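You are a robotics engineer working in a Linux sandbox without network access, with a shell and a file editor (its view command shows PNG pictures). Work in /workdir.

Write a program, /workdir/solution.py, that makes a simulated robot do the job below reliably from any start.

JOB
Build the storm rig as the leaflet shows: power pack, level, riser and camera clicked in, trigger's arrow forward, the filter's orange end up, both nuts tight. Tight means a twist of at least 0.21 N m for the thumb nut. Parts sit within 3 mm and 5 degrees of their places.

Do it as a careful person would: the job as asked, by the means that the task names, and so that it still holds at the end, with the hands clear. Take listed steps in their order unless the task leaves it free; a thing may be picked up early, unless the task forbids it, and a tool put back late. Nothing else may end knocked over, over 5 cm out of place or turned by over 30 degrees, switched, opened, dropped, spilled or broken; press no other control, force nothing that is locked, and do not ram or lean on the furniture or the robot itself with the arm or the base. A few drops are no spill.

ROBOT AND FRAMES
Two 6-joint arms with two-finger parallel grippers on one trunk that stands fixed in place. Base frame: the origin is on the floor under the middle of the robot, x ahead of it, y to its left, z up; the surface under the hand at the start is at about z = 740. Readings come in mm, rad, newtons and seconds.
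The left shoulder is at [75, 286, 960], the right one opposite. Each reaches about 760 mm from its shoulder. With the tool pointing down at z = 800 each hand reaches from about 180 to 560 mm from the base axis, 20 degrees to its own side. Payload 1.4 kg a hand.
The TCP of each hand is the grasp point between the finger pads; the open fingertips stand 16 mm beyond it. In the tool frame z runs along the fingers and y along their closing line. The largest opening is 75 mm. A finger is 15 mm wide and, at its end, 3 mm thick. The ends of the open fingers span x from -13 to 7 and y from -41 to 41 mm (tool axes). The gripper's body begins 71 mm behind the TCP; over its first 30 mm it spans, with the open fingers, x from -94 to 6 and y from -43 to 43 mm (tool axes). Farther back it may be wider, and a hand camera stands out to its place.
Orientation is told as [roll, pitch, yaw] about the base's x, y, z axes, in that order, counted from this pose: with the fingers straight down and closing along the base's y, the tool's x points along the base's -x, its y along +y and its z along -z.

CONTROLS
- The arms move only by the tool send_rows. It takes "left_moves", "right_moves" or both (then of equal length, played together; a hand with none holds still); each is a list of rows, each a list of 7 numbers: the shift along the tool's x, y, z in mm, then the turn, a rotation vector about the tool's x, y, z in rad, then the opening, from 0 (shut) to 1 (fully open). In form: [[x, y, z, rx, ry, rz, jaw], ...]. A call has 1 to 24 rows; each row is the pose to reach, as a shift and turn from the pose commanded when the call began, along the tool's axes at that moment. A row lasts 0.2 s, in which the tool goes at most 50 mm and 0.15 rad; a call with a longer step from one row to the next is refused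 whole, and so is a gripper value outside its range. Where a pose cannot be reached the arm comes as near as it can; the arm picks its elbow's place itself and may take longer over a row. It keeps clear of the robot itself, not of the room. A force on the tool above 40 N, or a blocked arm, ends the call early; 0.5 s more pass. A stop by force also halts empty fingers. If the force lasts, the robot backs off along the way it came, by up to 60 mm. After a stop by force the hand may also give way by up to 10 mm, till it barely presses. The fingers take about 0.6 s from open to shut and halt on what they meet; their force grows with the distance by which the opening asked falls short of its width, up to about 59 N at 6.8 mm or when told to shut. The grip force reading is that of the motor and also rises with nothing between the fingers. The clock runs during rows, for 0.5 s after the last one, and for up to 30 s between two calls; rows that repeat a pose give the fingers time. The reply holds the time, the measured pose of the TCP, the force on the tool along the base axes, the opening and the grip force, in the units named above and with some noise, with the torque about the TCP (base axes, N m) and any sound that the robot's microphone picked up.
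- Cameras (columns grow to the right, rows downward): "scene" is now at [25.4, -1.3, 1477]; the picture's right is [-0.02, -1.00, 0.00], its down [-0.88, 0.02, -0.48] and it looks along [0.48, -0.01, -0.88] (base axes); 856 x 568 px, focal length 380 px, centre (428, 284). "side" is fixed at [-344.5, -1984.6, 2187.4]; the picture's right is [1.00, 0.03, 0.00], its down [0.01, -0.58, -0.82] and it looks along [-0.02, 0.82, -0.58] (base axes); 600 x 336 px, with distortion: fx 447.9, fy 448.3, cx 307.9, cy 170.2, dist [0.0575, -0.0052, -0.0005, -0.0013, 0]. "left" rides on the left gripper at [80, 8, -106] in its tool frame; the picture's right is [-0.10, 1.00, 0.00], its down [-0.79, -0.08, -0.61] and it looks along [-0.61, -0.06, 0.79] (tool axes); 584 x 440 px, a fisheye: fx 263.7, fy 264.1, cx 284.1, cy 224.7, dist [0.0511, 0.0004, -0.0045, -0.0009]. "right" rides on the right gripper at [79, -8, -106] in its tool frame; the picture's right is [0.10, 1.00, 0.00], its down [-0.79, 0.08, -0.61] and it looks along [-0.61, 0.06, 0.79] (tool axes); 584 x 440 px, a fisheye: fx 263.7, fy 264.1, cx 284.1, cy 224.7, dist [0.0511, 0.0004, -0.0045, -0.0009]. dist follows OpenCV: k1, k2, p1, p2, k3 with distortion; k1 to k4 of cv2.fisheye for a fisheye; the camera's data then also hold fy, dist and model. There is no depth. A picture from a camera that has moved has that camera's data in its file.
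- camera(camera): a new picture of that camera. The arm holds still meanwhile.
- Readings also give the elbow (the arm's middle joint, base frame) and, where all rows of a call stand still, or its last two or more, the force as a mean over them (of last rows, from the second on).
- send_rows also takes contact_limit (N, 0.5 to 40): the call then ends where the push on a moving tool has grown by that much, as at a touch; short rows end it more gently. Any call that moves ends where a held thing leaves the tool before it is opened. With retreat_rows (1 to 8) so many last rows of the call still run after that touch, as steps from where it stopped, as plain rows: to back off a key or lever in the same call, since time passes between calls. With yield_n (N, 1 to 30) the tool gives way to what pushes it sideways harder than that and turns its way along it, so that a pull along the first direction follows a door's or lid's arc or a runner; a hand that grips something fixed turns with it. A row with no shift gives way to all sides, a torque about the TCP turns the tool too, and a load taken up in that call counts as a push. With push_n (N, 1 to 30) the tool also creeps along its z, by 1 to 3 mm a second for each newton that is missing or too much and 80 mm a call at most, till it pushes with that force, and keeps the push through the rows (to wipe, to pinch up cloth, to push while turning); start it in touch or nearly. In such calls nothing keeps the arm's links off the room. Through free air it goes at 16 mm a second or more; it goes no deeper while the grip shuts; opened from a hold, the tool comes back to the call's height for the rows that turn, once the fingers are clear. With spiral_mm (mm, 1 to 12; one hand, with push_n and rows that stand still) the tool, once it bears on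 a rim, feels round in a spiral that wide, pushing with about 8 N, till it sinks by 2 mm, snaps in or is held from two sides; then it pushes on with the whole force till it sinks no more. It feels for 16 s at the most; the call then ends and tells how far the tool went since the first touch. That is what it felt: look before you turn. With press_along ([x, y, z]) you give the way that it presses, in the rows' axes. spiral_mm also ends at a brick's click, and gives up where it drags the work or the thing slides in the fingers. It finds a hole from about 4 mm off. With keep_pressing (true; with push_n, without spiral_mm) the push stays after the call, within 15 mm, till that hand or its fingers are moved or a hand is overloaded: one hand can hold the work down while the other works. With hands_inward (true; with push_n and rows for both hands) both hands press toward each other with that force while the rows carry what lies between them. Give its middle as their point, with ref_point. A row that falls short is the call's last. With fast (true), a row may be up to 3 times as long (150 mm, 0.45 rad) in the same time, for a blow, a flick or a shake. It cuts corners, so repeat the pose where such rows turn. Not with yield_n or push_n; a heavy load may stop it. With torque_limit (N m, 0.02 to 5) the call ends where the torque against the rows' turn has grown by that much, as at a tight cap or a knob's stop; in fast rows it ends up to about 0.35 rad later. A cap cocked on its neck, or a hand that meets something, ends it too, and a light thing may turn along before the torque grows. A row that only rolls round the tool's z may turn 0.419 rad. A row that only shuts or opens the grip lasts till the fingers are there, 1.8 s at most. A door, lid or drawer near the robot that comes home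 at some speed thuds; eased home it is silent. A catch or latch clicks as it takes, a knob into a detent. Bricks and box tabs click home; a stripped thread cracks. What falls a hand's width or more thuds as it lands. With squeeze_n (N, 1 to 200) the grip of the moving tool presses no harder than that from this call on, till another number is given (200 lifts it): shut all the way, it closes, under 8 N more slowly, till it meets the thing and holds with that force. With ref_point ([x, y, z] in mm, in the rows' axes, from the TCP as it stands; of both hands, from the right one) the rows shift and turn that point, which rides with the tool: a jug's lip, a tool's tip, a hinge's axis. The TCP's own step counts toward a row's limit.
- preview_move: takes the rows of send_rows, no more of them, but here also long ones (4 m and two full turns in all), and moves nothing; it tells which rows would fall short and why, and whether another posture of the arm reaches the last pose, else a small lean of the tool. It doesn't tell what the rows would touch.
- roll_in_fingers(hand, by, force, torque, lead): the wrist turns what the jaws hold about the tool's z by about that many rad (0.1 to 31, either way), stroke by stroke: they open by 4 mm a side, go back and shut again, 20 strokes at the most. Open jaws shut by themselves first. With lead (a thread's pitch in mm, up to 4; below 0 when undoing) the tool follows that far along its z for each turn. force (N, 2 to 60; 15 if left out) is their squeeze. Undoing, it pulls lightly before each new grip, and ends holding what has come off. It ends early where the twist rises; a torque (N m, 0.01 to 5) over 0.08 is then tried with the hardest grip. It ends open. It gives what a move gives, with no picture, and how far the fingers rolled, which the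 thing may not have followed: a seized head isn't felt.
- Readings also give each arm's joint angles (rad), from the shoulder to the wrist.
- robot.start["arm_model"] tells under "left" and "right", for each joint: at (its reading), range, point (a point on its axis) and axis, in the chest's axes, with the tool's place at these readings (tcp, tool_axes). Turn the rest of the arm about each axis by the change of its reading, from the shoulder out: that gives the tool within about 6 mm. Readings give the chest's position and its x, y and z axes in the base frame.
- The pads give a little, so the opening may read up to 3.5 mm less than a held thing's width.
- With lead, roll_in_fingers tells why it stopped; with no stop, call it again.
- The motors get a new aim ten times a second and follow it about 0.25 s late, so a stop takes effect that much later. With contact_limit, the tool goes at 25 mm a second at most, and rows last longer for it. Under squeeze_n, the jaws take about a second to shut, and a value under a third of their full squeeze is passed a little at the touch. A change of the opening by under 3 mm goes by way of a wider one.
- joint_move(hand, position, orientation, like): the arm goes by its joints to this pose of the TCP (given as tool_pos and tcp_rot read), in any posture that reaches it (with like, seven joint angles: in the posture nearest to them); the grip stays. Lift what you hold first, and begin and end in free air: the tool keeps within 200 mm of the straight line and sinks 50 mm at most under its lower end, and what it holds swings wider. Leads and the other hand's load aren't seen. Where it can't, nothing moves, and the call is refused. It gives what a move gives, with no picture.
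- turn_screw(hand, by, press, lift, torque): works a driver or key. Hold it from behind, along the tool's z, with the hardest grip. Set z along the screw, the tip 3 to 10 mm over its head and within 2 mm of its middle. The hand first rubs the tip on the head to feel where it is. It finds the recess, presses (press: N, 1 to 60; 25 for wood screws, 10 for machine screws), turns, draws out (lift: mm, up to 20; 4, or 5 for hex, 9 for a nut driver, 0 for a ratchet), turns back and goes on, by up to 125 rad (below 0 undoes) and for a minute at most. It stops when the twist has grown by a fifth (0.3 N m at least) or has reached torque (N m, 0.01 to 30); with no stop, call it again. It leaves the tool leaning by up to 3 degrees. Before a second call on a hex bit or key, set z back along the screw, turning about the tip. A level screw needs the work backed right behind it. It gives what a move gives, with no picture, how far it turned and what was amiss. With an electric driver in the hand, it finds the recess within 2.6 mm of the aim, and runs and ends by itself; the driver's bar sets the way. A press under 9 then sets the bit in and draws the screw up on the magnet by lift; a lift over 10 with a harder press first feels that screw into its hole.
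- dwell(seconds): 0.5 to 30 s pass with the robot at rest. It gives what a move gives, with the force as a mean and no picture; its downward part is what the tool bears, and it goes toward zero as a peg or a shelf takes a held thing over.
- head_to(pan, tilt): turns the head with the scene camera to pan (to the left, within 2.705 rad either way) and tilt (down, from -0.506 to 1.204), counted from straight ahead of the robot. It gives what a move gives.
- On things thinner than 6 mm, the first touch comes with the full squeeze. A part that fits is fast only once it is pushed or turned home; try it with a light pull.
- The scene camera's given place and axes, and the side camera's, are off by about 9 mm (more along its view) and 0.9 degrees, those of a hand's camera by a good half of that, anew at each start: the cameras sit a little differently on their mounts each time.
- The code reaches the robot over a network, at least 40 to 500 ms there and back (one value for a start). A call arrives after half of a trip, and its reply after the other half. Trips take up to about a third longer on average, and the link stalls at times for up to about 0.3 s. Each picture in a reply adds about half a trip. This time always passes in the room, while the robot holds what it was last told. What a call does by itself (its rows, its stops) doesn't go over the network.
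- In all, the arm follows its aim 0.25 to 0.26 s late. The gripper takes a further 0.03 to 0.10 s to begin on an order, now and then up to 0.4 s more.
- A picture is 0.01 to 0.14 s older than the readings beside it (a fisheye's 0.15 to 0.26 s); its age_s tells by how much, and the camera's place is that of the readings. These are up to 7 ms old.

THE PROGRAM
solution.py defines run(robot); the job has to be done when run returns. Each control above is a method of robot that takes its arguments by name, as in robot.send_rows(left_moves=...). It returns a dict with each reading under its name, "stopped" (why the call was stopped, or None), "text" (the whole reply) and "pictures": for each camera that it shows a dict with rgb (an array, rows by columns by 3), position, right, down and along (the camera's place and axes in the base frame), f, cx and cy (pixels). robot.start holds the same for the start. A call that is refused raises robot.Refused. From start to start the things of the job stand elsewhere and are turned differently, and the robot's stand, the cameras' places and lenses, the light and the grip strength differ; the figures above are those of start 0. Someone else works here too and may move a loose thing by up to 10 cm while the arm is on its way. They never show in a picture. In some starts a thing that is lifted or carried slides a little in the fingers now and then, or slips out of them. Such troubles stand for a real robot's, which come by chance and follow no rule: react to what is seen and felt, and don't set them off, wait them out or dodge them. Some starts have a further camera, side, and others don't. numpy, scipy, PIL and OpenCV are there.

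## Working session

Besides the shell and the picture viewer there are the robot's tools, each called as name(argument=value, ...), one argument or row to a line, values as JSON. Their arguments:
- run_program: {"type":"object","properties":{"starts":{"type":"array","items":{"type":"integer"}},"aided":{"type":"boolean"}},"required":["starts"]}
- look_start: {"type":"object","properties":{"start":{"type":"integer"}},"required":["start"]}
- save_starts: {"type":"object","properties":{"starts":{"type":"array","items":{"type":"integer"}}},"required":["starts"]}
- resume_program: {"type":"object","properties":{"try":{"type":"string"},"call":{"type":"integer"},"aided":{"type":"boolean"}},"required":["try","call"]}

Start 0 reads:
clock: 0.0
left_tool_pos: [264.1, 66.5, 994.3]
left_tcp_rot: [-0.01, 0.003, -0.005]
left_wrist_force: [-0.2, -0.4, 0.2]
left_ft_torque: [-0.03, -0.01, -0.02]
left_grip_width: 75.0
left_gripper_force: 0.2
left_joint angles: [0.75, 0.262, 0.0, 1.473, 1.403, 1.56, 0.745]
left_elbow: [125.1, 240.0, 1215.0]
right_tool_pos: [347.4, -186.7, 958.4]
right_tcp_rot: [0.007, 0.0, 0.003]
right_wrist_force: [0.0, 0.1, 0.0]
right_ft_torque: [0.02, 0.02, -0.02]
right_grip_width: 75.0
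right_gripper_force: 0.0
right_joint angles: [0.326, 0.3, 0.0, 1.564, 1.276, 1.564, 0.323]
right_elbow: [153.1, -268.9, 1211.9]
chest position: [-0.2, 0.1, 959.8]
chest axes: [[1.0, -0.0004, 0.0], [0.0004, 1.0, 0.0], [0.0, 0.0, 1.0]]
head pan, tilt: [-0.019, 1.068]
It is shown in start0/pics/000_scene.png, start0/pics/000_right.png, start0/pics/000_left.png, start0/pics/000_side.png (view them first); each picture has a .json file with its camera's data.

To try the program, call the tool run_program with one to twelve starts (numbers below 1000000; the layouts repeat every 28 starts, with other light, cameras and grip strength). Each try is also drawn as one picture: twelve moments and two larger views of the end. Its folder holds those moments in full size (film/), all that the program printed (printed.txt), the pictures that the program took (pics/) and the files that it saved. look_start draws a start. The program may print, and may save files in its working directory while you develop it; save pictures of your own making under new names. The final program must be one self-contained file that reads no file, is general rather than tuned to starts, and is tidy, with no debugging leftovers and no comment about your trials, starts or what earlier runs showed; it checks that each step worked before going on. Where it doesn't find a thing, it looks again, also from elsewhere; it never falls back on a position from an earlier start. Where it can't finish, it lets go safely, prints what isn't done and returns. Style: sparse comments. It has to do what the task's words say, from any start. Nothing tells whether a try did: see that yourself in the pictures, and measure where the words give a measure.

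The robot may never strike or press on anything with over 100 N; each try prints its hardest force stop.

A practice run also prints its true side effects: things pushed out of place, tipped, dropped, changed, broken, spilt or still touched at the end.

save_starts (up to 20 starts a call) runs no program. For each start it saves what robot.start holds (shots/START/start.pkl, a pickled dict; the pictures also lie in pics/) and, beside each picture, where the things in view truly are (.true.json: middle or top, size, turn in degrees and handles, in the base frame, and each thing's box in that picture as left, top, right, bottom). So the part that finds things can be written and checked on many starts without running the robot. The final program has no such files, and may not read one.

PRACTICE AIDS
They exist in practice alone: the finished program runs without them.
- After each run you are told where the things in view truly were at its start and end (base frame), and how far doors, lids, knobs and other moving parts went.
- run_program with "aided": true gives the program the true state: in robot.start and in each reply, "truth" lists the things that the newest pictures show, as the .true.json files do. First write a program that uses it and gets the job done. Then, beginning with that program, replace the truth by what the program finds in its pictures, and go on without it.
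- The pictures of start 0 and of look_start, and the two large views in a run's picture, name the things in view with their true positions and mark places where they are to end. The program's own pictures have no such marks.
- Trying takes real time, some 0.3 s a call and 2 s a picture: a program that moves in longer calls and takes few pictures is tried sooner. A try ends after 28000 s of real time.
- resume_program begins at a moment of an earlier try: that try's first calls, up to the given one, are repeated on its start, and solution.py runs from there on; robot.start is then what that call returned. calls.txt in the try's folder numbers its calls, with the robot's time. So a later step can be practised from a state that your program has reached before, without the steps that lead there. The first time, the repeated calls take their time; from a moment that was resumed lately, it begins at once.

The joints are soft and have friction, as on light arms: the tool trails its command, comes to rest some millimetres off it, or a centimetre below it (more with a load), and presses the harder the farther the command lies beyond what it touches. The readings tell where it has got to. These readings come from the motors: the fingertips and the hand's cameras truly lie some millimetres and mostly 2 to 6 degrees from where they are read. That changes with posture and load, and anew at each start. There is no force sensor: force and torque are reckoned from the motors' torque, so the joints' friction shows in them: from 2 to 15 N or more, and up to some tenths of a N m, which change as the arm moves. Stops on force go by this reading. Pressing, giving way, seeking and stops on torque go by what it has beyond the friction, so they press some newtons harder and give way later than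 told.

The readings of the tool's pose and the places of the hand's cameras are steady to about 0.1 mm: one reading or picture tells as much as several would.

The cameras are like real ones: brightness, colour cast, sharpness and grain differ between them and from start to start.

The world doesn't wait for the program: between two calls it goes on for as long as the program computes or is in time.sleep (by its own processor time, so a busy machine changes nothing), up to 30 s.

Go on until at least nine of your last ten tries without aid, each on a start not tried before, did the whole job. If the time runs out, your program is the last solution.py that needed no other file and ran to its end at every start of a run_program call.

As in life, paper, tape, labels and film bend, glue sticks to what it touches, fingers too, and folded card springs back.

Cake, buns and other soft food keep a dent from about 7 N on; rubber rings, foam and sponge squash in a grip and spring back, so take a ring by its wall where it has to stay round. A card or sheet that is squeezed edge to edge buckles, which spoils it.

```bash
cd /workdir && ls -laR . | head -60 && nproc && free -g && python3 -c "import sys, numpy, scipy, cv2, PIL; print(sys.version, numpy.__version__, scipy.__version__, cv2.__version__, PIL.__version__)"
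```

```text
.:
total 16
drwxr-xr-x  4 agent agent 4096 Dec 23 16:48 .
drwxr-xr-x 22 root  root  4096 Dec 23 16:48 ..
drwxr-xr-x  2 agent agent 4096 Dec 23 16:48 pics
drwxr-xr-x  3 agent agent 4096 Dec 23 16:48 start0

./pics:
total 8
drwxr-xr-x 2 agent agent 4096 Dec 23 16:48 .
drwxr-xr-x 4 agent agent 4096 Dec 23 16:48 ..

./start0:
total 12
drwxr-xr-x 3 agent agent 4096 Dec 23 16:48 .
drwxr-xr-x 4 agent agent 4096 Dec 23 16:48 ..
drwxr-xr-x 2 agent agent 4096 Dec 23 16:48 pics

./start0/pics:
total 1592
drwxr-xr-x 2 agent agent   4096 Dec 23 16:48 .
drwxr-xr-x 3 agent agent   4096 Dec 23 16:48 ..
-rw-r--r-- 1 agent agent    273 Jan  1  1970 000_left.json
-rw-r--r-- 1 agent agent 335955 Jan  1  1970 000_left.png
-rw-r--r-- 1 agent agent    273 Jan  1  1970 000_right.json
-rw-r--r-- 1 agent agent 356265 Jan  1  1970 000_right.png
-rw-r--r-- 1 agent agent    194 Jan  1  1970 000_scene.json
-rw-r--r-- 1 agent agent 605886 Jan  1  1970 000_scene.png
-rw-r--r-- 1 agent agent    276 Jan  1  1970 000_side.json
-rw-r--r-- 1 agent agent 299708 Jan  1  1970 000_side.png
2
               total        used        free      shared  buff/cache   available
Mem:               3           0           3           0           0           3
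Swap:              0           0           0
3.13.15 (main, Aug  5 2026, 12:25:43) [GCC 15.3.0] 2.3.5 1.16.1 4.12.0 12.3.0
```

View /workdir/start0/pics/000_scene.png

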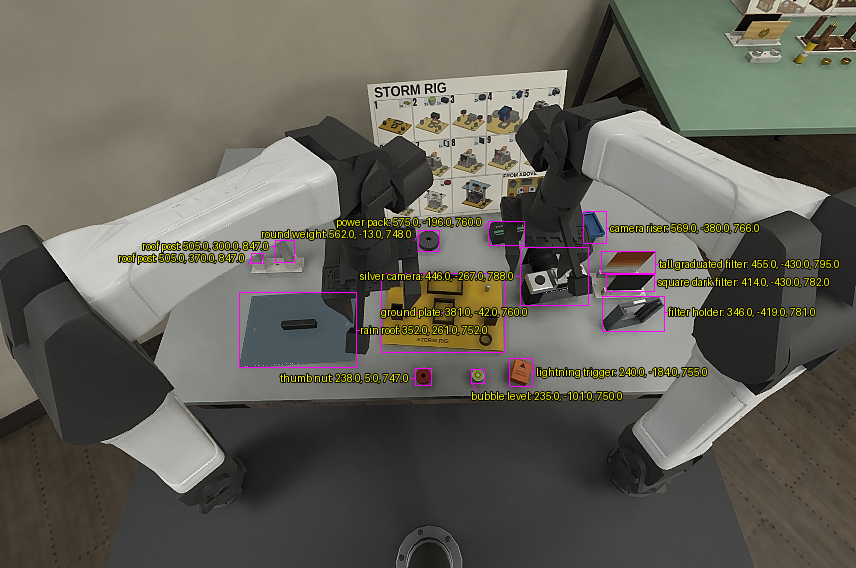

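View /workdir/start0/pics/000_right.png

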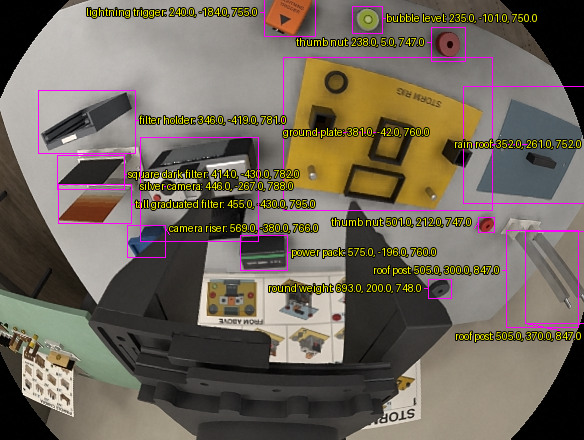

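View /workdir/start0/pics/000_left.png

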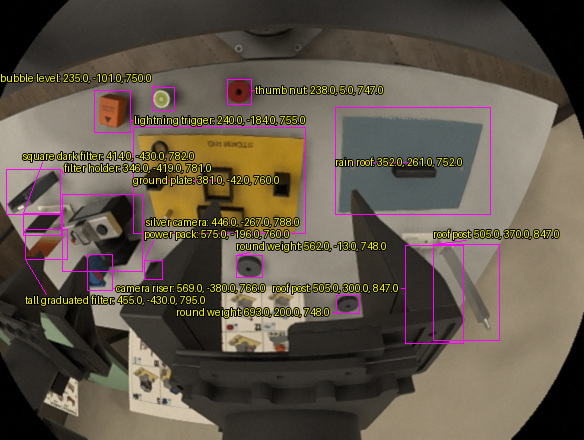

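View /workdir/start0/pics/000_side.png

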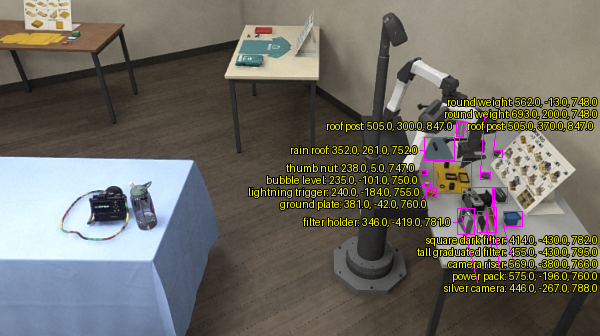

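save_starts(
  starts=[0,1,2,3,4,5,6,7,8,9,10,11,12,13],
)

```text
shots/0: start.pkl, pics/000_scene.true.json, pics/000_right.true.json, pics/000_left.true.json, pics/000_side.true.json
shots/1: start.pkl, pics/000_scene.true.json, pics/000_right.true.json, pics/000_left.true.json, pics/000_side.true.json
shots/2: start.pkl, pics/000_scene.true.json, pics/000_right.true.json, pics/000_left.true.json, pics/000_side.true.json
shots/3: start.pkl, pics/000_scene.true.json, pics/000_right.true.json, pics/000_left.true.json, pics/000_side.true.json
shots/4: start.pkl, pics/000_scene.true.json, pics/000_right.true.json, pics/000_left.true.json, pics/000_side.true.json
shots/5: start.pkl, pics/000_scene.true.json, pics/000_right.true.json, pics/000_left.true.json, pics/000_side.true.json
shots/6: start.pkl, pics/000_scene.true.json, pics/000_right.true.json, pics/000_left.true.json, pics/000_side.true.json
shots/7: start.pkl, pics/000_scene.true.json, pics/000_right.true.json, pics/000_left.true.json, pics/000_side.true.json
shots/8: start.pkl, pics/000_scene.true.json, pics/000_right.true.json, pics/000_left.true.json, pics/000_side.true.json
shots/9: start.pkl, pics/000_scene.true.json, pics/000_right.true.json, pics/000_left.true.json, pics/000_side.true.json
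shots/10: start.pkl, pics/000_scene.true.json, pics/000_right.true.json, pics/000_left.true.json, pics/000_side.true.json
shots/11: start.pkl, pics/000_scene.true.json, pics/000_right.true.json, pics/000_left.true.json, pics/000_side.true.json
shots/12: start.pkl, pics/000_scene.true.json, pics/000_right.true.json, pics/000_left.true.json, pics/000_side.true.json
shots/13: start.pkl, pics/000_scene.true.json, pics/000_right.true.json, pics/000_left.true.json, pics/000_side.true.json
```

```bash
cd /workdir && cat start0/pics/*.json; ls -R shots | head -40
```

```text
{"position": [184.7, 75.2, 1101.4], "right": [0.101, 0.9948, -0.0101], "down": [0.7891, -0.0739, 0.6097], "along": [0.6058, -0.0696, -0.7925], "f": 263.7, "cx": 284.1, "cy": 224.7, "fy": 264.1, "dist": [0.0511, 0.0004, -0.0045, -0.0009], "model": "fisheye", "age_s": 0.233}{"position": [268.3, -195.5, 1064.7], "right": [-0.1026, 0.9947, 0.0066], "down": [0.7872, 0.0771, 0.6119], "along": [0.6081, 0.0681, -0.791], "f": 263.7, "cx": 284.1, "cy": 224.7, "fy": 264.1, "dist": [0.0511, 0.0004, -0.0045, -0.0009], "model": "fisheye", "age_s": 0.256}{"position": [25.4, -1.3, 1477.0], "right": [-0.019, -0.9998, 0.0], "down": [-0.8762, 0.0167, -0.4817], "along": [0.4816, -0.0092, -0.8763], "f": 379.9, "cx": 428.0, "cy": 284.0, "age_s": 0.051}{"position": [-344.5, -1984.6, 2187.4], "right": [0.9997, 0.0261, 0.0], "down": [0.015, -0.5768, -0.8167], "along": [-0.0213, 0.8164, -0.577], "f": 447.9, "cx": 307.9, "cy": 170.2, "fy": 448.3, "dist": [0.0575, -0.0052, -0.0005, -0.0013, 0], "model": "radial", "age_s": 0.032}shots:
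0
1
10
11
12
13
2
3
4
5
6
7
8
9

shots/0:
pics
start.pkl

shots/0/pics:
000_left.json
000_left.png
000_left.true.json
000_right.json
000_right.png
000_right.true.json
000_scene.json
000_scene.png
000_scene.true.json
000_side.json
000_side.png
000_side.true.json

shots/1:
pics
start.pkl

shots/1/pics:
000_left.json
```

```bash
cd /workdir && cat shots/0/pics/000_scene.true.json; echo; cat shots/0/pics/000_right.true.json; echo; python3 -c "
import pickle
s=pickle.load(open('shots/0/start.pkl','rb'))
for k,v in s.items():
    if k=='pictures':
        for c,p in v.items(): print(c,{a:(b.shape if a=='rgb' else b) for a,b in p.items()})
    else: print(k,':',v)
"
```

```text
{"time_s": 0.0, "things": [{"name": "ground plate", "centre": [381.0, -42.0, 760.0], "size": [250.0, 170.0, 41.0], "yaw": -95.0, "tilt": 0, "foot_top_z": [740.0, 781.0], "box": [381, 273, 504, 352]}, {"name": "lightning trigger", "centre": [240.0, -184.0, 755.0], "size": [34.0, 45.0, 30.0], "yaw": 68.0, "tilt": 0, "foot_top_z": [740.0, 770.0], "box": [509, 358, 532, 386]}, {"name": "filter holder", "centre": [346.0, -419.0, 781.0], "size": [84.0, 23.0, 83.0], "yaw": -78.0, "tilt": 0, "foot_top_z": [740.0, 823.0], "box": [602, 296, 664, 331]}, {"name": "square dark filter", "centre": [414.0, -430.0, 782.0], "size": [75.0, 2.0, 75.0], "yaw": -90.0, "tilt": 2, "foot_top_z": [745.0, 820.0], "box": [606, 274, 654, 291]}, {"name": "tall graduated filter", "centre": [455.0, -430.0, 795.0], "size": [75.0, 2.0, 100.0], "yaw": -90.0, "tilt": 2, "foot_top_z": [745.0, 845.0], "box": [601, 251, 655, 273]}, {"name": "round weight", "centre": [693.0, 200.0, 748.0], "size": [50.0, 50.0, 16.0], "yaw": -71.0, "tilt": 0, "foot_top_z": [740.0, 756.0]}, {"name": "round weight", "centre": [562.0, -13.0, 748.0], "size": [50.0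, 50.0, 16.0], "yaw": 179.0, "tilt": 0, "foot_top_z": [740.0, 756.0], "box": [418, 230, 439, 251]}, {"name": "roof post", "centre": [505.0, 370.0, 847.0], "size": [16.0, 16.0, 204.0], "yaw": -90.0, "tilt": 0, "foot_top_z": [745.0, 949.0], "box": [251, 253, 263, 263]}, {"name": "roof post", "centre": [505.0, 300.0, 847.0], "size": [16.0, 16.0, 204.0], "yaw": -90.0, "tilt": 0, "foot_top_z": [745.0, 949.0], "box": [275, 240, 294, 262]}, {"name": "rain roof", "centre": [352.0, 261.0, 752.0], "size": [230.0, 160.0, 24.0], "yaw": -88.0, "tilt": 0, "foot_top_z": [740.0, 764.0], "box": [239, 292, 356, 367]}, {"name": "camera riser", "centre": [569.0, -380.0, 766.0], "size": [52.0, 66.0, 52.0], "yaw": 99.0, "tilt": 0, "foot_top_z": [740.0, 792.0], "box": [583, 211, 606, 243]}, {"name": "power pack", "centre": [575.0, -196.0, 760.0], "size": [71.0, 39.0, 40.0], "yaw": -81.0, "tilt": 0, "foot_top_z": [740.0, 780.0], "box": [488, 221, 524, 245]}, {"name": "bubble level", "centre": [235.0, -101.0, 750.0], "size": [25.0, 25.0, 19.0], "yaw": -37.0, "tilt": 0, "foot_top_z": [740.0, 759.0], "box": [471, 369, 484, 383]}, {"name": "silver camera", "centre": [446.0, -267.0, 788.0], "size": [124.0, 104.0, 97.0], "yaw": 100.0, "tilt": 0, "foot_top_z": [740.0, 837.0], "box": [520, 247, 588, 305]}, {"name": "thumb nut", "centre": [501.0, 212.0, 747.0], "size": [30.0, 30.0, 14.0], "yaw": 5.0, "tilt": 0, "foot_top_z": [740.0, 754.0]}, {"name": "thumb nut", "centre": [238.0, 5.0, 747.0], "size": [30.0, 30.0, 14.0], "yaw": -110.0, "tilt": 0, "foot_top_z": [740.0, 754.0], "box": [415, 368, 431, 385]}]}
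{"time_s": 0.0, "things": [{"name": "ground plate", "centre": [381.0, -42.0, 760.0], "size": [250.0, 170.0, 41.0], "yaw": -95.0, "tilt": 0, "foot_top_z": [740.0, 781.0], "box": [283, 57, 492, 210]}, {"name": "lightning trigger", "centre": [240.0, -184.0, 755.0], "size": [34.0, 45.0, 30.0], "yaw": 68.0, "tilt": 0, "foot_top_z": [740.0, 770.0], "box": [264, -13, 315, 36]}, {"name": "filter holder", "centre": [346.0, -419.0, 781.0], "size": [84.0, 23.0, 83.0], "yaw": -78.0, "tilt": 0, "foot_top_z": [740.0, 823.0], "box": [38, 90, 135, 153]}, {"name": "square dark filter", "centre": [414.0, -430.0, 782.0], "size": [75.0, 2.0, 75.0], "yaw": -90.0, "tilt": 2, "foot_top_z": [745.0, 820.0], "box": [57, 155, 124, 189]}, {"name": "tall graduated filter", "centre": [455.0, -430.0, 795.0], "size": [75.0, 2.0, 100.0], "yaw": -90.0, "tilt": 2, "foot_top_z": [745.0, 845.0], "box": [58, 184, 131, 223]}, {"name": "round weight", "centre": [693.0, 200.0, 748.0], "size": [50.0, 50.0, 16.0], "yaw": -71.0, "tilt": 0, "foot_top_z": [740.0, 756.0], "box": [428, 279, 451, 298]}, {"name": "round weight", "centre": [562.0, -13.0, 748.0], "size": [50.0, 50.0, 16.0], "yaw": 179.0, "tilt": 0, "foot_top_z": [740.0, 756.0]}, {"name": "roof post", "centre": [505.0, 370.0, 847.0], "size": [16.0, 16.0, 204.0], "yaw": -90.0, "tilt": 0, "foot_top_z": [745.0, 949.0], "box": [525, 231, 593, 323]}, {"name": "roof post", "centre": [505.0, 300.0, 847.0], "size": [16.0, 16.0, 204.0], "yaw": -90.0, "tilt": 0, "foot_top_z": [745.0, 949.0], "box": [506, 230, 578, 327]}, {"name": "rain roof", "centre": [352.0, 261.0, 752.0], "size": [230.0, 160.0, 24.0], "yaw": -88.0, "tilt": 0, "foot_top_z": [740.0, 764.0], "box": [463, 86, 593, 203]}, {"name": "camera riser", "centre": [569.0, -380.0, 766.0], "size": [52.0, 66.0,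 52.0], "yaw": 99.0, "tilt": 0, "foot_top_z": [740.0, 792.0], "box": [127, 225, 165, 257]}, {"name": "power pack", "centre": [575.0, -196.0, 760.0], "size": [71.0, 39.0, 40.0], "yaw": -81.0, "tilt": 0, "foot_top_z": [740.0, 780.0], "box": [240, 235, 287, 270]}, {"name": "bubble level", "centre": [235.0, -101.0, 750.0], "size": [25.0, 25.0, 19.0], "yaw": -37.0, "tilt": 0, "foot_top_z": [740.0, 759.0], "box": [352, 6, 382, 33]}, {"name": "silver camera", "centre": [446.0, -267.0, 788.0], "size": [124.0, 104.0, 97.0], "yaw": 100.0, "tilt": 0, "foot_top_z": [740.0, 837.0], "box": [140, 137, 258, 241]}, {"name": "thumb nut", "centre": [501.0, 212.0, 747.0], "size": [30.0, 30.0, 14.0], "yaw": 5.0, "tilt": 0, "foot_top_z": [740.0, 754.0], "box": [478, 217, 494, 232]}, {"name": "thumb nut", "centre": [238.0, 5.0, 747.0], "size": [30.0, 30.0, 14.0], "yaw": -110.0, "tilt": 0, "foot_top_z": [740.0, 754.0], "box": [431, 27, 465, 61]}]}
stopped : None
text : clock: 0.0
left_tool_pos: [264.1, 66.5, 994.3]
left_tcp_rot: [-0.01, 0.003, -0.005]
left_wrist_force: [-0.2, -0.4, 0.2]
left_ft_torque: [-0.03, -0.01, -0.02]
left_grip_width: 75.0
left_gripper_force: 0.2
left_joint angles: [0.75, 0.262, 0.0, 1.473, 1.403, 1.56, 0.745]
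left_elbow: [125.1, 240.0, 1215.0]
right_tool_pos: [347.4, -186.7, 958.4]
right_tcp_rot: [0.007, 0.0, 0.003]
right_wrist_force: [0.0, 0.1, 0.0]
right_ft_torque: [0.02, 0.02, -0.02]
right_grip_width: 75.0
right_gripper_force: 0.0
right_joint angles: [0.326, 0.3, 0.0, 1.564, 1.276, 1.564, 0.323]
right_elbow: [153.1, -268.9, 1211.9]
chest position: [-0.2, 0.1, 959.8]
chest axes: [[1.0, -0.0004, 0.0], [0.0004, 1.0, 0.0], [0.0, 0.0, 1.0]]
head pan, tilt: [-0.019, 1.068]
clock : 0.0
left_tool_pos : [264.1, 66.5, 994.3]
left_tcp_rot : [-0.01, 0.003, -0.005]
left_wrist_force : [-0.2, -0.4, 0.2]
left_ft_torque : [-0.03, -0.01, -0.02]
left_grip_width : 75.0
left_gripper_force : 0.2
left_joint angles : [0.75, 0.262, 0.0, 1.473, 1.403, 1.56, 0.745]
left_elbow : [125.1, 240.0, 1215.0]
right_tool_pos : [347.4, -186.7, 958.4]
right_tcp_rot : [0.007, 0.0, 0.003]
right_wrist_force : [0.0, 0.1, 0.0]
right_ft_torque : [0.02, 0.02, -0.02]
right_grip_width : 75.0
right_gripper_force : 0.0
right_joint angles : [0.326, 0.3, 0.0, 1.564, 1.276, 1.564, 0.323]
right_elbow : [153.1, -268.9, 1211.9]
chest position : [-0.2, 0.1, 959.8]
chest axes : [[1.0, -0.0004, 0.0], [0.0004, 1.0, 0.0], [0.0, 0.0, 1.0]]
head pan, tilt : [-0.019, 1.068]
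scene {'position': array([ 2.540e+01, -1.300e+00,  1.477e+03]), 'right': array([-0.019 , -0.9998,  0.    ]), 'down': array([-0.8762,  0.0167, -0.4817]), 'along': array([ 0.4816, -0.0092, -0.8763]), 'f': 379.9, 'cx': 428.0, 'cy': 284.0, 'age_s': 0.051, 'rgb': (568, 856, 3)}
right {'position': array([ 268.3, -195.5, 1064.7]), 'right': array([-0.1026,  0.9947,  0.0066]), 'down': array([0.7872, 0.0771, 0.6119]), 'along': array([ 0.6081,  0.0681, -0.791 ]), 'f': 263.7, 'cx': 284.1, 'cy': 224.7, 'fy': 264.1, 'dist': array([ 0.0511,  0.0004, -0.0045, -0.0009]), 'model': 'fisheye', 'age_s': 0.256, 'rgb': (440, 584, 3)}
left {'position': array([ 184.7,   75.2, 1101.4]), 'right': array([ 0.101 ,  0.9948, -0.0101]), 'down': array([ 0.7891, -0.0739,  0.6097]), 'along': array([ 0.6058, -0.0696, -0.7925]), 'f': 263.7, 'cx': 284.1, 'cy': 224.7, 'fy': 264.1, 'dist': array([ 0.0511,  0.0004, -0.0045, -0.0009]), 'model': 'fisheye', 'age_s': 0.233, 'rgb': (440, 584, 3)}
side {'position': array([ -344.5, -1984.6,  2187.4]), 'right': array([0.9997, 0.0261, 0.    ]), 'down': array([ 0.015 , -0.5768, -0.8167]), 'along': array([-0.0213,  0.8164, -0.577 ]), 'f': 447.9, 'cx': 307.9, 'cy': 170.2, 'fy': 448.3, 'dist': array([ 0.0575, -0.0052, -0.0005, -0.0013,  0.    ]), 'model': 'radial', 'age_s': 0.032, 'rgb': (336, 600, 3)}
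arm_model : {'left': {'at': [0.75049, 0.26128, 0.0, 1.47341, 1.40307, 1.5612, 0.74595], 'range': [[-2.58309, 3.01942], [-1.53589, 2.05949], [0.0, 0.0], [0.03491, 3.05433], [-1.53589, 1.53589], [0.03491, 3.10669], [-2.05949, 2.05949]], 'point': [[60.0, 300.0, -40.9], [74.6, 286.3, 0.0], [74.6, 286.3, 0.0], [124.5, 239.9, 255.0], [308.4, 68.3, 274.3], [337.5, 41.2, 200.5], [308.5, 67.8, 165.0]], 'axis': [[0.0, 0.0, -1.0], [0.6819, 0.7314, 0.0], [0.0, 0.0, 0.0], [0.6819, 0.7314, 0.0], [0.6819, 0.7314, 0.0], [0.7314, -0.6819, 0.0039], [0.0037, 0.0097, 0.9999]], 'slides': [False, False, False, False, False, False, False], 'tcp': [264.0, 66.7, 34.2], 'tool_axes': [[-1.0, 0.0046, 0.0037], [0.0045, 0.9999, -0.0098], [-0.0037, -0.0097, -0.9999]]}, 'right': {'at': [0.3269, 0.30072, 0.0, 1.56329, 1.27601, 1.56399, 0.32271], 'range': [[-2.58309, 3.01942], [-1.53589, 2.05949], [0.0, 0.0], [0.03491, 3.05433], [-1.53589, 1.53589], [0.03491, 3.10669], [-2.05949, 2.05949]], 'point': [[60.0, -300.0, -40.9], [78.9, -293.6, 0.0], [78.9, -293.6, 0.0], [153.0, -268.4, 252.2], [391.5, -187.5, 238.8], [429.1, -174.8, 164.9], [391.6, -187.3, 129.5]], 'axis': [[0.0, 0.0, 1.0], [-0.3212, 0.947, 0.0], [0.0, 0.0, 0.0], [-0.3212, 0.947, 0.0], [-0.3212, 0.947, 0.0], [-0.947, -0.3212, -0.0017], [-0.0006, 0.0069, -1.0]], 'slides': [False, False, False, False, False, False, False], 'tcp': [347.6, -186.6, -1.5], 'tool_axes': [[-1.0, -0.0042, 0.0005], [-0.0042, 1.0, 0.0069], [-0.0006, 0.0069, -1.0]]}}
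```

save_starts(
  starts=[14,15,16,17,18,19,20,21,22,23,24,25,26,27],
)

```text
shots/14: start.pkl, pics/000_scene.true.json, pics/000_right.true.json, pics/000_left.true.json, pics/000_side.true.json
shots/15: start.pkl, pics/000_scene.true.json, pics/000_right.true.json, pics/000_left.true.json, pics/000_side.true.json
shots/16: start.pkl, pics/000_scene.true.json, pics/000_right.true.json, pics/000_left.true.json, pics/000_side.true.json
shots/17: start.pkl, pics/000_scene.true.json, pics/000_right.true.json, pics/000_left.true.json, pics/000_side.true.json
shots/18: start.pkl, pics/000_scene.true.json, pics/000_right.true.json, pics/000_left.true.json, pics/000_side.true.json
shots/19: start.pkl, pics/000_scene.true.json, pics/000_right.true.json, pics/000_left.true.json, pics/000_side.true.json
shots/20: start.pkl, pics/000_scene.true.json, pics/000_right.true.json, pics/000_left.true.json, pics/000_side.true.json
shots/21: start.pkl, pics/000_scene.true.json, pics/000_right.true.json, pics/000_left.true.json, pics/000_side.true.json
shots/22: start.pkl, pics/000_scene.true.json, pics/000_right.true.json, pics/000_left.true.json, pics/000_side.true.json
shots/23: start.pkl, pics/000_scene.true.json, pics/000_right.true.json, pics/000_left.true.json, pics/000_side.true.json
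shots/24: start.pkl, pics/000_scene.true.json, pics/000_right.true.json, pics/000_left.true.json, pics/000_side.true.json
shots/25: start.pkl, pics/000_scene.true.json, pics/000_right.true.json, pics/000_left.true.json, pics/000_side.true.json
shots/26: start.pkl, pics/000_scene.true.json, pics/000_right.true.json, pics/000_left.true.json, pics/000_side.true.json
shots/27: start.pkl, pics/000_scene.true.json, pics/000_right.true.json, pics/000_left.true.json, pics/000_side.true.json
```

```bash
cd /workdir && mkdir -p tmp && cat > tmp/a.py <<'E'
import pickle, json, glob, numpy as np, cv2
from PIL import Image
for s in range(28):
    st=pickle.load(open(f'shots/{s}/start.pkl','rb'))
    T={}
    for f in sorted(glob.glob(f'shots/{s}/pics/*.true.json')):
        for t in json.load(open(f))['things']:
            T[(t['name'],tuple(t['centre']))]=t
    print('---',s, st['left_tool_pos'], st['right_tool_pos'], st['chest position'], st['head pan, tilt'], list(st['pictures'].keys()))
    print('; '.join(f"{k[0]} {[int(c) for c in k[1]]} y{t['yaw']:.0f}"+(f" t{t['tilt']}" if t['tilt'] else '') for k,t in sorted(T.items())))
E
python3 tmp/a.py
```

```text
--- 0 [264.1, 66.5, 994.3] [347.4, -186.7, 958.4] [-0.2, 0.1, 959.8] [-0.019, 1.068] ['scene', 'right', 'left', 'side']
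bubble level [235, -101, 750] y-37; camera riser [569, -380, 766] y99; filter holder [346, -419, 781] y-78; ground plate [381, -42, 760] y-95; lightning trigger [240, -184, 755] y68; power pack [575, -196, 760] y-81; rain roof [352, 261, 752] y-88; roof post [505, 300, 847] y-90; roof post [505, 370, 847] y-90; round weight [562, -13, 748] y179; round weight [693, 200, 748] y-71; silver camera [446, -267, 788] y100; square dark filter [414, -430, 782] y-90 t2; tall graduated filter [455, -430, 795] y-90 t2; thumb nut [238, 5, 747] y-110; thumb nut [501, 212, 747] y5
--- 1 [271.6, 37.1, 978.3] [371.1, -218.9, 958.6] [-0.2, -0.1, 960.0] [-0.096, 1.134] ['scene', 'right', 'left', 'side']
bubble level [494, -5, 750] y-119; camera riser [219, -316, 766] y125; filter holder [254, -511, 781] y-28; ground plate [353, -58, 760] y-91; lightning trigger [566, -385, 755] y86; power pack [489, -217, 760] y-119; rain roof [295, 212, 752] y158; roof post [455, 250, 847] y-90; roof post [455, 320, 847] y-90; round weight [325, 385, 748] y-135; round weight [584, 238, 748] y-103; silver camera [360, -301, 788] y-91; square dark filter [364, -480, 782] y-90 t2; tall graduated filter [405, -480, 795] y-90 t2; thumb nut [200, 56, 747] y-87; thumb nut [294, -447, 747] y-77
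--- 2 [272.5, 31.8, 958.2] [342.7, -254.3, 1011.5] [-0.1, 0.2, 959.9] [-0.192, 1.066] ['scene', 'right', 'left', 'side']
bubble level [316, -249, 750] y-36; camera riser [386, -382, 766] y-160; filter holder [300, -514, 781] y-95; ground plate [451, -119, 760] y-92; lightning trigger [565, -499, 755] y-53; power pack [644, -52, 760] y130; rain roof [404, 210, 752] y-60; roof post [555, 250, 847] y-90; roof post [555, 320, 847] y-90; round weight [578, 85, 748] y-102; round weight [623, 327, 748] y-108; silver camera [603, -372, 788] y-178; square dark filter [464, -480, 782] y-90 t2; tall graduated filter [505, -480, 795] y-90 t2; thumb nut [251, -42, 747] y-95; thumb nut [298, -189, 747] y-122
--- 3 [274.5, -11.7, 958.5] [259.7, -297.4, 982.8] [0.0, 0.0, 960.0] [-0.311, 1.065] ['scene', 'right', 'left', 'side']
bubble level [584, -329, 750] y-57; camera riser [409, -438, 766] y84; filter holder [357, -552, 781] y119; ground plate [440, -218, 760] y-84; lightning trigger [566, -577, 755] y-156; power pack [604, -215, 760] y89; rain roof [374, 52, 752] y-88; roof post [555, 150, 847] y-90; roof post [555, 220, 847] y-90; round weight [523, 27, 748] y12; round weight [728, 122, 748] y169; silver camera [528, -426, 788] y5; square dark filter [464, -580, 782] y-90 t2; tall graduated filter [505, -580, 795] y-90 t2; thumb nut [292, -412, 747] y-113; thumb nut [298, -143, 747] y-142
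--- 4 [324.1, 78.1, 958.8] [352.8, -177.5, 958.4] [0.1, -0.1, 959.9] [-0.141, 1.134] ['scene', 'right', 'left', 'side']
bubble level [265, -35, 750] y102; camera riser [365, -282, 766] y7; filter holder [293, -495, 781] y84; ground plate [421, -38, 760] y-91; lightning trigger [536, -469, 755] y-86; power pack [594, -152, 760] y-178; rain roof [345, 228, 752] y-162; roof post [505, 300, 847] y-90; roof post [505, 370, 847] y-90; round weight [598, 72, 748] y15; round weight [642, 254, 748] y2; silver camera [495, -298, 788] y-71; square dark filter [414, -430, 782] y-90 t2; tall graduated filter [455, -430, 795] y-90 t2; thumb nut [259, 22, 747] y-121; thumb nut [585, -39, 747] y-63
--- 5 [273.9, -0.1, 958.7] [269.0, -362.8, 957.9] [-0.1, 0.0, 960.0] [-0.41, 1.124] ['scene', 'right', 'left', 'side']
bubble level [247, -675, 750] y-88; camera riser [378, -461, 766] y-130; filter holder [272, -530, 781] y121; ground plate [454, -249, 760] y-95; lightning trigger [308, -651, 755] y-29; power pack [277, -224, 760] y174; rain roof [353, 130, 752] y62; roof post [505, 100, 847] y-90; roof post [505, 170, 847] y-90; round weight [608, 113, 748] y-40; round weight [624, -55, 748] y-34; silver camera [516, -485, 788] y61; square dark filter [414, -630, 782] y-90 t2; tall graduated filter [455, -630, 795] y-90 t2; thumb nut [249, -162, 747] y-153; thumb nut [302, -348, 747] y137
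--- 6 [354.8, 174.7, 959.4] [272.1, -449.1, 957.9] [0.2, -0.0, 960.1] [0.103, 1.012] ['scene', 'right', 'left', 'side']
bubble level [332, -119, 750] y54; camera riser [324, -351, 766] y-84; filter holder [552, -481, 781] y0; ground plate [518, -23, 760] y-115; lightning trigger [330, -255, 755] y34; power pack [593, -345, 760] y106; rain roof [413, 362, 752] y-72; roof post [555, 350, 847] y-90; roof post [555, 420, 847] y-90; round weight [669, 264, 748] y43; round weight [674, 426, 748] y68; silver camera [460, -259, 788] y9; square dark filter [464, -380, 782] y-90 t2; tall graduated filter [505, -380, 795] y-90 t2; thumb nut [324, -174, 747] y-109; thumb nut [350, -11, 747] y38
--- 7 [267.0, 49.8, 958.8] [335.0, -256.1, 1027.1] [0.0, -0.0, 960.1] [-0.218, 1.031] ['scene', 'right', 'left', 'side']
bubble level [504, -283, 750] y36; camera riser [418, -309, 766] y-50; filter holder [352, -522, 781] y89; ground plate [456, -106, 760] y-90; lightning trigger [423, -471, 755] y146; power pack [668, -203, 760] y51; rain roof [441, 174, 752] y103; roof post [605, 250, 847] y-90; roof post [605, 320, 847] y-90; round weight [521, 352, 748] y-175; round weight [619, 13, 748] y-158; silver camera [645, -434, 788] y105; square dark filter [514, -480, 782] y-90 t2; tall graduated filter [555, -480, 795] y-90 t2; thumb nut [313, -213, 747] y112; thumb nut [625, -123, 747] y12
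--- 8 [354.0, 177.2, 958.2] [345.5, -191.4, 958.2] [0.0, -0.0, 959.8] [0.049, 1.021] ['scene', 'right', 'left', 'side']
bubble level [195, -58, 750] y150; camera riser [258, -271, 766] y-44; filter holder [301, -458, 781] y-92; ground plate [355, -50, 760] y-90; lightning trigger [503, -526, 755] y-151; power pack [518, -301, 760] y100; rain roof [279, 349, 752] y-87; roof post [455, 300, 847] y-90; roof post [455, 370, 847] y-90; round weight [360, 150, 748] y81; round weight [546, 243, 748] y-28; silver camera [400, -279, 788] y26; square dark filter [364, -430, 782] y-90 t2; tall graduated filter [405, -430, 795] y-90 t2; thumb nut [217, 51, 747] y173; thumb nut [481, 42, 747] y0
--- 9 [267.7, 60.6, 958.3] [336.4, -207.3, 958.6] [0.0, 0.2, 960.1] [-0.065, 1.011] ['scene', 'right', 'left', 'side']
bubble level [244, -90, 750] y90; camera riser [305, -271, 766] y-102; filter holder [395, -249, 781] y-62; ground plate [394, -48, 760] y-87; lightning trigger [290, -456, 755] y101; power pack [563, -9, 760] y36; rain roof [344, 285, 752] y-71; roof post [505, 300, 847] y-90; roof post [505, 370, 847] y-90; round weight [550, 181, 748] y-66; round weight [576, 73, 748] y86; silver camera [510, -285, 788] y103; square dark filter [414, -430, 782] y-90 t2; tall graduated filter [455, -430, 795] y-90 t2; thumb nut [235, -14, 747] y97; thumb nut [585, -89, 747] y78
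--- 10 [274.0, 12.2, 958.5] [294.1, -297.2, 1024.1] [-0.1, -0.1, 959.9] [-0.279, 1.063] ['scene', 'right', 'left', 'side']
bubble level [258, -9, 750] y87; camera riser [318, -539, 766] y9; filter holder [591, -399, 781] y-132; ground plate [450, -172, 760] y-90; lightning trigger [637, -494, 755] y-112; power pack [599, -221, 760] y-104; rain roof [416, 103, 752] y-88; roof post [555, 200, 847] y-90; roof post [555, 270, 847] y-90; round weight [614, -18, 748] y-15; round weight [626, -125, 748] y110; silver camera [372, -394, 788] y128; square dark filter [464, -530, 782] y-90 t2; tall graduated filter [505, -530, 795] y-90 t2; thumb nut [282, -145, 747] y-145; thumb nut [310, -212, 747] y-13
--- 11 [271.7, 39.3, 958.2] [331.1, -214.8, 958.3] [0.2, -0.0, 960.1] [-0.161, 1.072] ['scene', 'right', 'left', 'side']
bubble level [627, -244, 750] y-145; camera riser [270, -299, 766] y57; filter holder [322, -495, 781] y-55; ground plate [421, -90, 760] y-87; lightning trigger [276, -405, 755] y147; power pack [574, -88, 760] y175; rain roof [357, 314, 752] y104; roof post [505, 250, 847] y-90; roof post [505, 320, 847] y-90; round weight [474, 126, 748] y139; round weight [621, 128, 748] y-52; silver camera [408, -327, 788] y42; square dark filter [414, -480, 782] y-90 t2; tall graduated filter [455, -480, 795] y-90 t2; thumb nut [268, -133, 747] y70; thumb nut [273, 28, 747] y-113
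--- 12 [270.3, 46.3, 986.4] [320.6, -290.8, 958.6] [-0.1, -0.0, 959.9] [-0.197, 1.087] ['scene', 'right', 'left', 'side']
bubble level [228, -302, 750] y53; camera riser [308, -364, 766] y115; filter holder [264, -500, 781] y108; ground plate [417, -122, 760] y-85; lightning trigger [625, -403, 755] y44; power pack [605, -158, 760] y100; rain roof [338, 182, 752] y-111; roof post [505, 200, 847] y-90; roof post [505, 270, 847] y-90; round weight [579, 44, 748] y-25; round weight [628, 241, 748] y-12; silver camera [460, -356, 788] y129; square dark filter [414, -530, 782] y-90 t2; tall graduated filter [455, -530, 795] y-90 t2; thumb nut [243, -57, 747] y-138; thumb nut [255, -181, 747] y-135
--- 13 [274.0, -18.9, 958.3] [166.0, -535.9, 982.3] [-0.0, -0.1, 960.0] [-0.178, 1.086] ['scene', 'right', 'left', 'side']
bubble level [348, -531, 750] y-22; camera riser [307, -270, 766] y-114; filter holder [389, -455, 781] y-139; ground plate [451, -112, 760] y-91; lightning trigger [365, -369, 755] y-58; power pack [625, -363, 760] y-27; rain roof [377, 155, 752] y-10; roof post [555, 250, 847] y-90; roof post [555, 320, 847] y-90; round weight [407, 414, 748] y121; round weight [624, -47, 748] y-72; silver camera [482, -331, 788] y-102; square dark filter [464, -480, 782] y-90 t2; tall graduated filter [505, -480, 795] y-90 t2; thumb nut [281, -394, 747] y-18; thumb nut [325, -95, 747] y170
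--- 14 [271.6, 38.6, 958.3] [370.5, -238.2, 958.4] [0.1, 0.1, 959.9] [-0.257, 1.094] ['scene', 'right', 'left', 'side']
bubble level [288, -250, 750] y-106; camera riser [363, -502, 766] y-120; filter holder [423, -609, 781] y-17; ground plate [456, -131, 760] y-93; lightning trigger [302, -371, 755] y46; power pack [618, -87, 760] y63; rain roof [388, 281, 752] y10; roof post [555, 200, 847] y-90; roof post [555, 270, 847] y-90; round weight [672, 289, 748] y141; round weight [727, 177, 748] y-172; silver camera [452, -387, 788] y177; square dark filter [464, -530, 782] y-90 t2; tall graduated filter [505, -530, 795] y-90 t2; thumb nut [287, -193, 747] y-179; thumb nut [404, 134, 747] y-25
--- 15 [267.3, 54.2, 989.9] [336.2, -207.1, 958.4] [0.0, 0.2, 960.2] [-0.215, 1.066] ['scene', 'right', 'left', 'side']
bubble level [308, -113, 750] y72; camera riser [389, -529, 766] y-146; filter holder [569, -434, 781] y-40; ground plate [455, -100, 760] y-90; lightning trigger [308, -349, 755] y-61; power pack [627, 43, 760] y-164; rain roof [420, 197, 752] y106; roof post [555, 250, 847] y-90; roof post [555, 320, 847] y-90; round weight [561, 421, 748] y33; round weight [630, -148, 748] y116; silver camera [418, -356, 788] y96; square dark filter [464, -480, 782] y-90 t2; tall graduated filter [505, -480, 795] y-90 t2; thumb nut [305, -270, 747] y97; thumb nut [307, 11, 747] y-53
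--- 16 [273.5, 19.6, 958.3] [283.7, -274.9, 1016.4] [0.0, 0.2, 960.0] [-0.216, 1.112] ['scene', 'right', 'left', 'side']
bubble level [230, -207, 750] y-31; camera riser [476, -364, 766] y-41; filter holder [357, -587, 781] y4; ground plate [359, -117, 760] y-90; lightning trigger [505, -459, 755] y55; power pack [514, -23, 760] y-108; rain roof [281, 266, 752] y76; roof post [455, 250, 847] y-90; roof post [455, 320, 847] y-90; round weight [448, 172, 748] y-117; round weight [506, 76, 748] y159; silver camera [304, -329, 788] y11; square dark filter [364, -480, 782] y-90 t2; tall graduated filter [405, -480, 795] y-90 t2; thumb nut [207, -136, 747] y-41; thumb nut [523, -209, 747] y64
--- 17 [272.8, 26.4, 983.5] [317.2, -236.9, 958.1] [-0.2, -0.1, 959.9] [-0.243, 0.918] ['scene', 'right', 'left', 'side']
bubble level [408, -457, 750] y-166; camera riser [435, -566, 766] y177; filter holder [698, -578, 781] y-67; ground plate [463, -132, 760] y-98; lightning trigger [362, -385, 755] y22; power pack [654, -306, 760] y-7; rain roof [480, 274, 752] y-97; roof post [605, 200, 847] y-90; roof post [605, 270, 847] y-90; round weight [611, 63, 748] y27; round weight [656, -65, 748] y-161; silver camera [510, -372, 788] y85; square dark filter [514, -530, 782] y-90 t2; tall graduated filter [555, -530, 795] y-90 t2; thumb nut [328, -129, 747] y103; thumb nut [441, 63, 747] y176
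--- 18 [323.9, 86.6, 958.4] [330.6, -217.8, 994.2] [0.0, -0.0, 960.1] [-0.222, 1.121] ['scene', 'right', 'left', 'side']
bubble level [285, 65, 750] y165; camera riser [282, -377, 766] y47; filter holder [368, -619, 781] y11; ground plate [401, -171, 760] y-67; lightning trigger [518, -430, 755] y4; power pack [604, -278, 760] y160; rain roof [355, 223, 752] y-2; roof post [505, 200, 847] y-90; roof post [505, 270, 847] y-90; round weight [603, -146, 748] y-169; round weight [612, 230, 748] y-165; silver camera [413, -415, 788] y-9; square dark filter [414, -530, 782] y-90 t2; tall graduated filter [455, -530, 795] y-90 t2; thumb nut [345, 71, 747] y-20; thumb nut [540, 65, 747] y172
--- 19 [272.7, -16.2, 960.2] [187.0, -627.2, 959.3] [0.1, -0.0, 959.9] [-0.326, 1.201] ['scene', 'right', 'left', 'side']
bubble level [496, -277, 750] y-76; camera riser [267, -507, 766] y-107; filter holder [478, -659, 781] y-32; ground plate [324, -294, 760] y93; lightning trigger [210, -803, 755] y-42; power pack [555, -480, 760] y-128; rain roof [302, 97, 752] y-76; roof post [455, 50, 847] y-90; roof post [455, 120, 847] y-90; round weight [492, -43, 748] y-68; round weight [666, -89, 748] y-91; silver camera [398, -528, 788] y-14; square dark filter [364, -680, 782] y-90 t2; tall graduated filter [405, -680, 795] y-90 t2; thumb nut [197, -393, 747] y-2; thumb nut [564, -298, 747] y-44
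--- 20 [311.3, 123.6, 958.3] [303.5, -139.7, 958.4] [-0.0, -0.1, 959.9] [-0.087, 1.059] ['scene', 'right', 'left', 'side']
bubble level [256, -158, 750] y36; camera riser [413, -225, 766] y133; filter holder [387, -513, 781] y41; ground plate [405, 0, 760] y-90; lightning trigger [624, -148, 755] y80; power pack [564, -29, 760] y48; rain roof [339, 290, 752] y-106; roof post [505, 350, 847] y-90; roof post [505, 420, 847] y-90; round weight [559, 110, 748] y173; round weight [719, 203, 748] y-7; silver camera [559, -271, 788] y169; square dark filter [414, -380, 782] y-90 t2; tall graduated filter [455, -380, 795] y-90 t2; thumb nut [242, -33, 747] y38; thumb nut [272, 85, 747] y84
--- 21 [308.4, 368.6, 956.4] [291.8, -267.7, 958.0] [0.1, -0.2, 960.1] [-0.281, 1.178] ['scene', 'right', 'left', 'side']
bubble level [261, -340, 750] y91; camera riser [333, -334, 766] y180; filter holder [241, -569, 781] y-96; ground plate [359, -131, 760] y-92; lightning trigger [201, -315, 755] y-31; power pack [513, -67, 760] y143; rain roof [299, 221, 752] y-107; roof post [455, 200, 847] y-90; roof post [455, 270, 847] y-90; round weight [475, 55, 748] y-105; round weight [644, 190, 748] y-95; silver camera [492, -378, 788] y156; square dark filter [364, -530, 782] y-90 t2; tall graduated filter [405, -530, 795] y-90 t2; thumb nut [226, -170, 747] y111; thumb nut [236, 13, 747] y-68
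--- 22 [274.5, -1.3, 958.4] [211.4, -614.4, 959.0] [0.0, -0.0, 959.9] [-0.347, 1.112] ['scene', 'right', 'left', 'side']
bubble level [570, -326, 750] y149; camera riser [544, -494, 766] y161; filter holder [544, -637, 781] y114; ground plate [427, -275, 760] y-97; lightning trigger [332, -648, 755] y-120; power pack [261, -239, 760] y-137; rain roof [331, 95, 752] y-100; roof post [505, 100, 847] y-90; roof post [505, 170, 847] y-90; round weight [506, 25, 748] y151; round weight [610, 186, 748] y135; silver camera [407, -507, 788] y15; square dark filter [414, -630, 782] y-90 t2; tall graduated filter [455, -630, 795] y-90 t2; thumb nut [293, -155, 747] y-102; thumb nut [564, -92, 747] y-103
--- 23 [273.8, 18.5, 958.5] [295.7, -260.9, 958.4] [-0.0, 0.1, 959.9] [-0.155, 1.107] ['scene', 'right', 'left', 'side']
bubble level [264, -333, 750] y-62; camera riser [261, -235, 766] y-46; filter holder [273, -511, 781] y-104; ground plate [427, -69, 760] y-87; lightning trigger [278, -424, 755] y151; power pack [525, -356, 760] y91; rain roof [340, 265, 752] y16; roof post [505, 250, 847] y-90; roof post [505, 320, 847] y-90; round weight [593, 120, 748] y-138; round weight [595, -130, 748] y51; silver camera [399, -320, 788] y32; square dark filter [414, -480, 782] y-90 t2; tall graduated filter [455, -480, 795] y-90 t2; thumb nut [239, -136, 747] y48; thumb nut [255, -61, 747] y-8
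--- 24 [263.3, 72.1, 979.2] [362.0, -276.4, 958.5] [-0.2, -0.1, 960.0] [-0.047, 1.031] ['scene', 'right', 'left', 'side']
bubble level [329, -213, 750] y72; camera riser [403, -252, 766] y41; filter holder [377, -468, 781] y-124; ground plate [419, -38, 760] y-91; lightning trigger [388, -371, 755] y-56; power pack [676, -391, 760] y-2; rain roof [381, 289, 752] y123; roof post [555, 300, 847] y-90; roof post [555, 370, 847] y-90; round weight [652, -49, 748] y64; round weight [712, 186, 748] y-24; silver camera [575, -268, 788] y35; square dark filter [464, -430, 782] y-90 t2; tall graduated filter [505, -430, 795] y-90 t2; thumb nut [313, -418, 747] y180; thumb nut [370, 121, 747] y-2
--- 25 [285.6, 427.4, 957.5] [290.1, -164.4, 1003.7] [-0.0, -0.0, 960.1] [-0.23, 0.958] ['scene', 'right', 'left', 'side']
bubble level [242, -364, 750] y-60; camera riser [301, -334, 766] y180; filter holder [284, -440, 781] y64; ground plate [355, -122, 760] y-92; lightning trigger [500, -584, 755] y-98; power pack [516, -95, 760] y-40; rain roof [316, 189, 752] y-92; roof post [455, 250, 847] y-90; roof post [455, 320, 847] y-90; round weight [451, 426, 748] y15; round weight [566, 120, 748] y133; silver camera [504, -376, 788] y35; square dark filter [364, -480, 782] y-90 t2; tall graduated filter [405, -480, 795] y-90 t2; thumb nut [218, 4, 747] y-162; thumb nut [469, 43, 747] y-169
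--- 26 [270.2, 47.9, 959.4] [358.5, -292.9, 959.1] [0.1, -0.1, 959.9] [-0.079, 0.986] ['scene', 'right', 'left', 'side']
bubble level [340, 20, 750] y4; camera riser [737, -513, 766] y-23; filter holder [592, -645, 781] y-134; ground plate [517, -157, 760] y-87; lightning trigger [377, -445, 755] y-172; power pack [370, -327, 760] y-76; rain roof [441, 216, 752] y28; roof post [605, 200, 847] y-90; roof post [605, 270, 847] y-90; round weight [443, 41, 748] y129; round weight [710, 161, 748] y112; silver camera [548, -400, 788] y-86; square dark filter [514, -530, 782] y-90 t2; tall graduated filter [555, -530, 795] y-90 t2; thumb nut [361, -188, 747] y115; thumb nut [658, -51, 747] y44
--- 27 [271.5, 28.1, 958.6] [290.6, -267.1, 988.8] [0.1, 0.1, 960.0] [-0.168, 1.002] ['scene', 'right', 'left', 'side']
bubble level [437, -350, 750] y146; camera riser [452, -539, 766] y168; filter holder [548, -625, 781] y-34; ground plate [539, -139, 760] y-87; lightning trigger [369, -410, 755] y5; power pack [705, -255, 760] y129; rain roof [460, 241, 752] y-86; roof post [605, 200, 847] y-90; roof post [605, 270, 847] y-90; round weight [546, 71, 748] y121; round weight [717, 287, 748] y-22; silver camera [592, -367, 788] y87; square dark filter [514, -530, 782] y-90 t2; tall graduated filter [555, -530, 795] y-90 t2; thumb nut [378, -47, 747] y109; thumb nut [381, -259, 747] y101
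```

```bash
cd /workdir && cat > tmp/b.py <<'E'
import pickle, json, glob, numpy as np, cv2
from PIL import Image
ims=[]
for s in [6,13,21,25]:
    st=pickle.load(open(f'shots/{s}/start.pkl','rb'))
    ims.append(st['pictures']['scene']['rgb'])
Image.fromarray(np.vstack([np.hstack(ims[:2]),np.hstack(ims[2:])])).save('tmp/m.png')
E
python3 tmp/b.py
```

```text
(no output)
```

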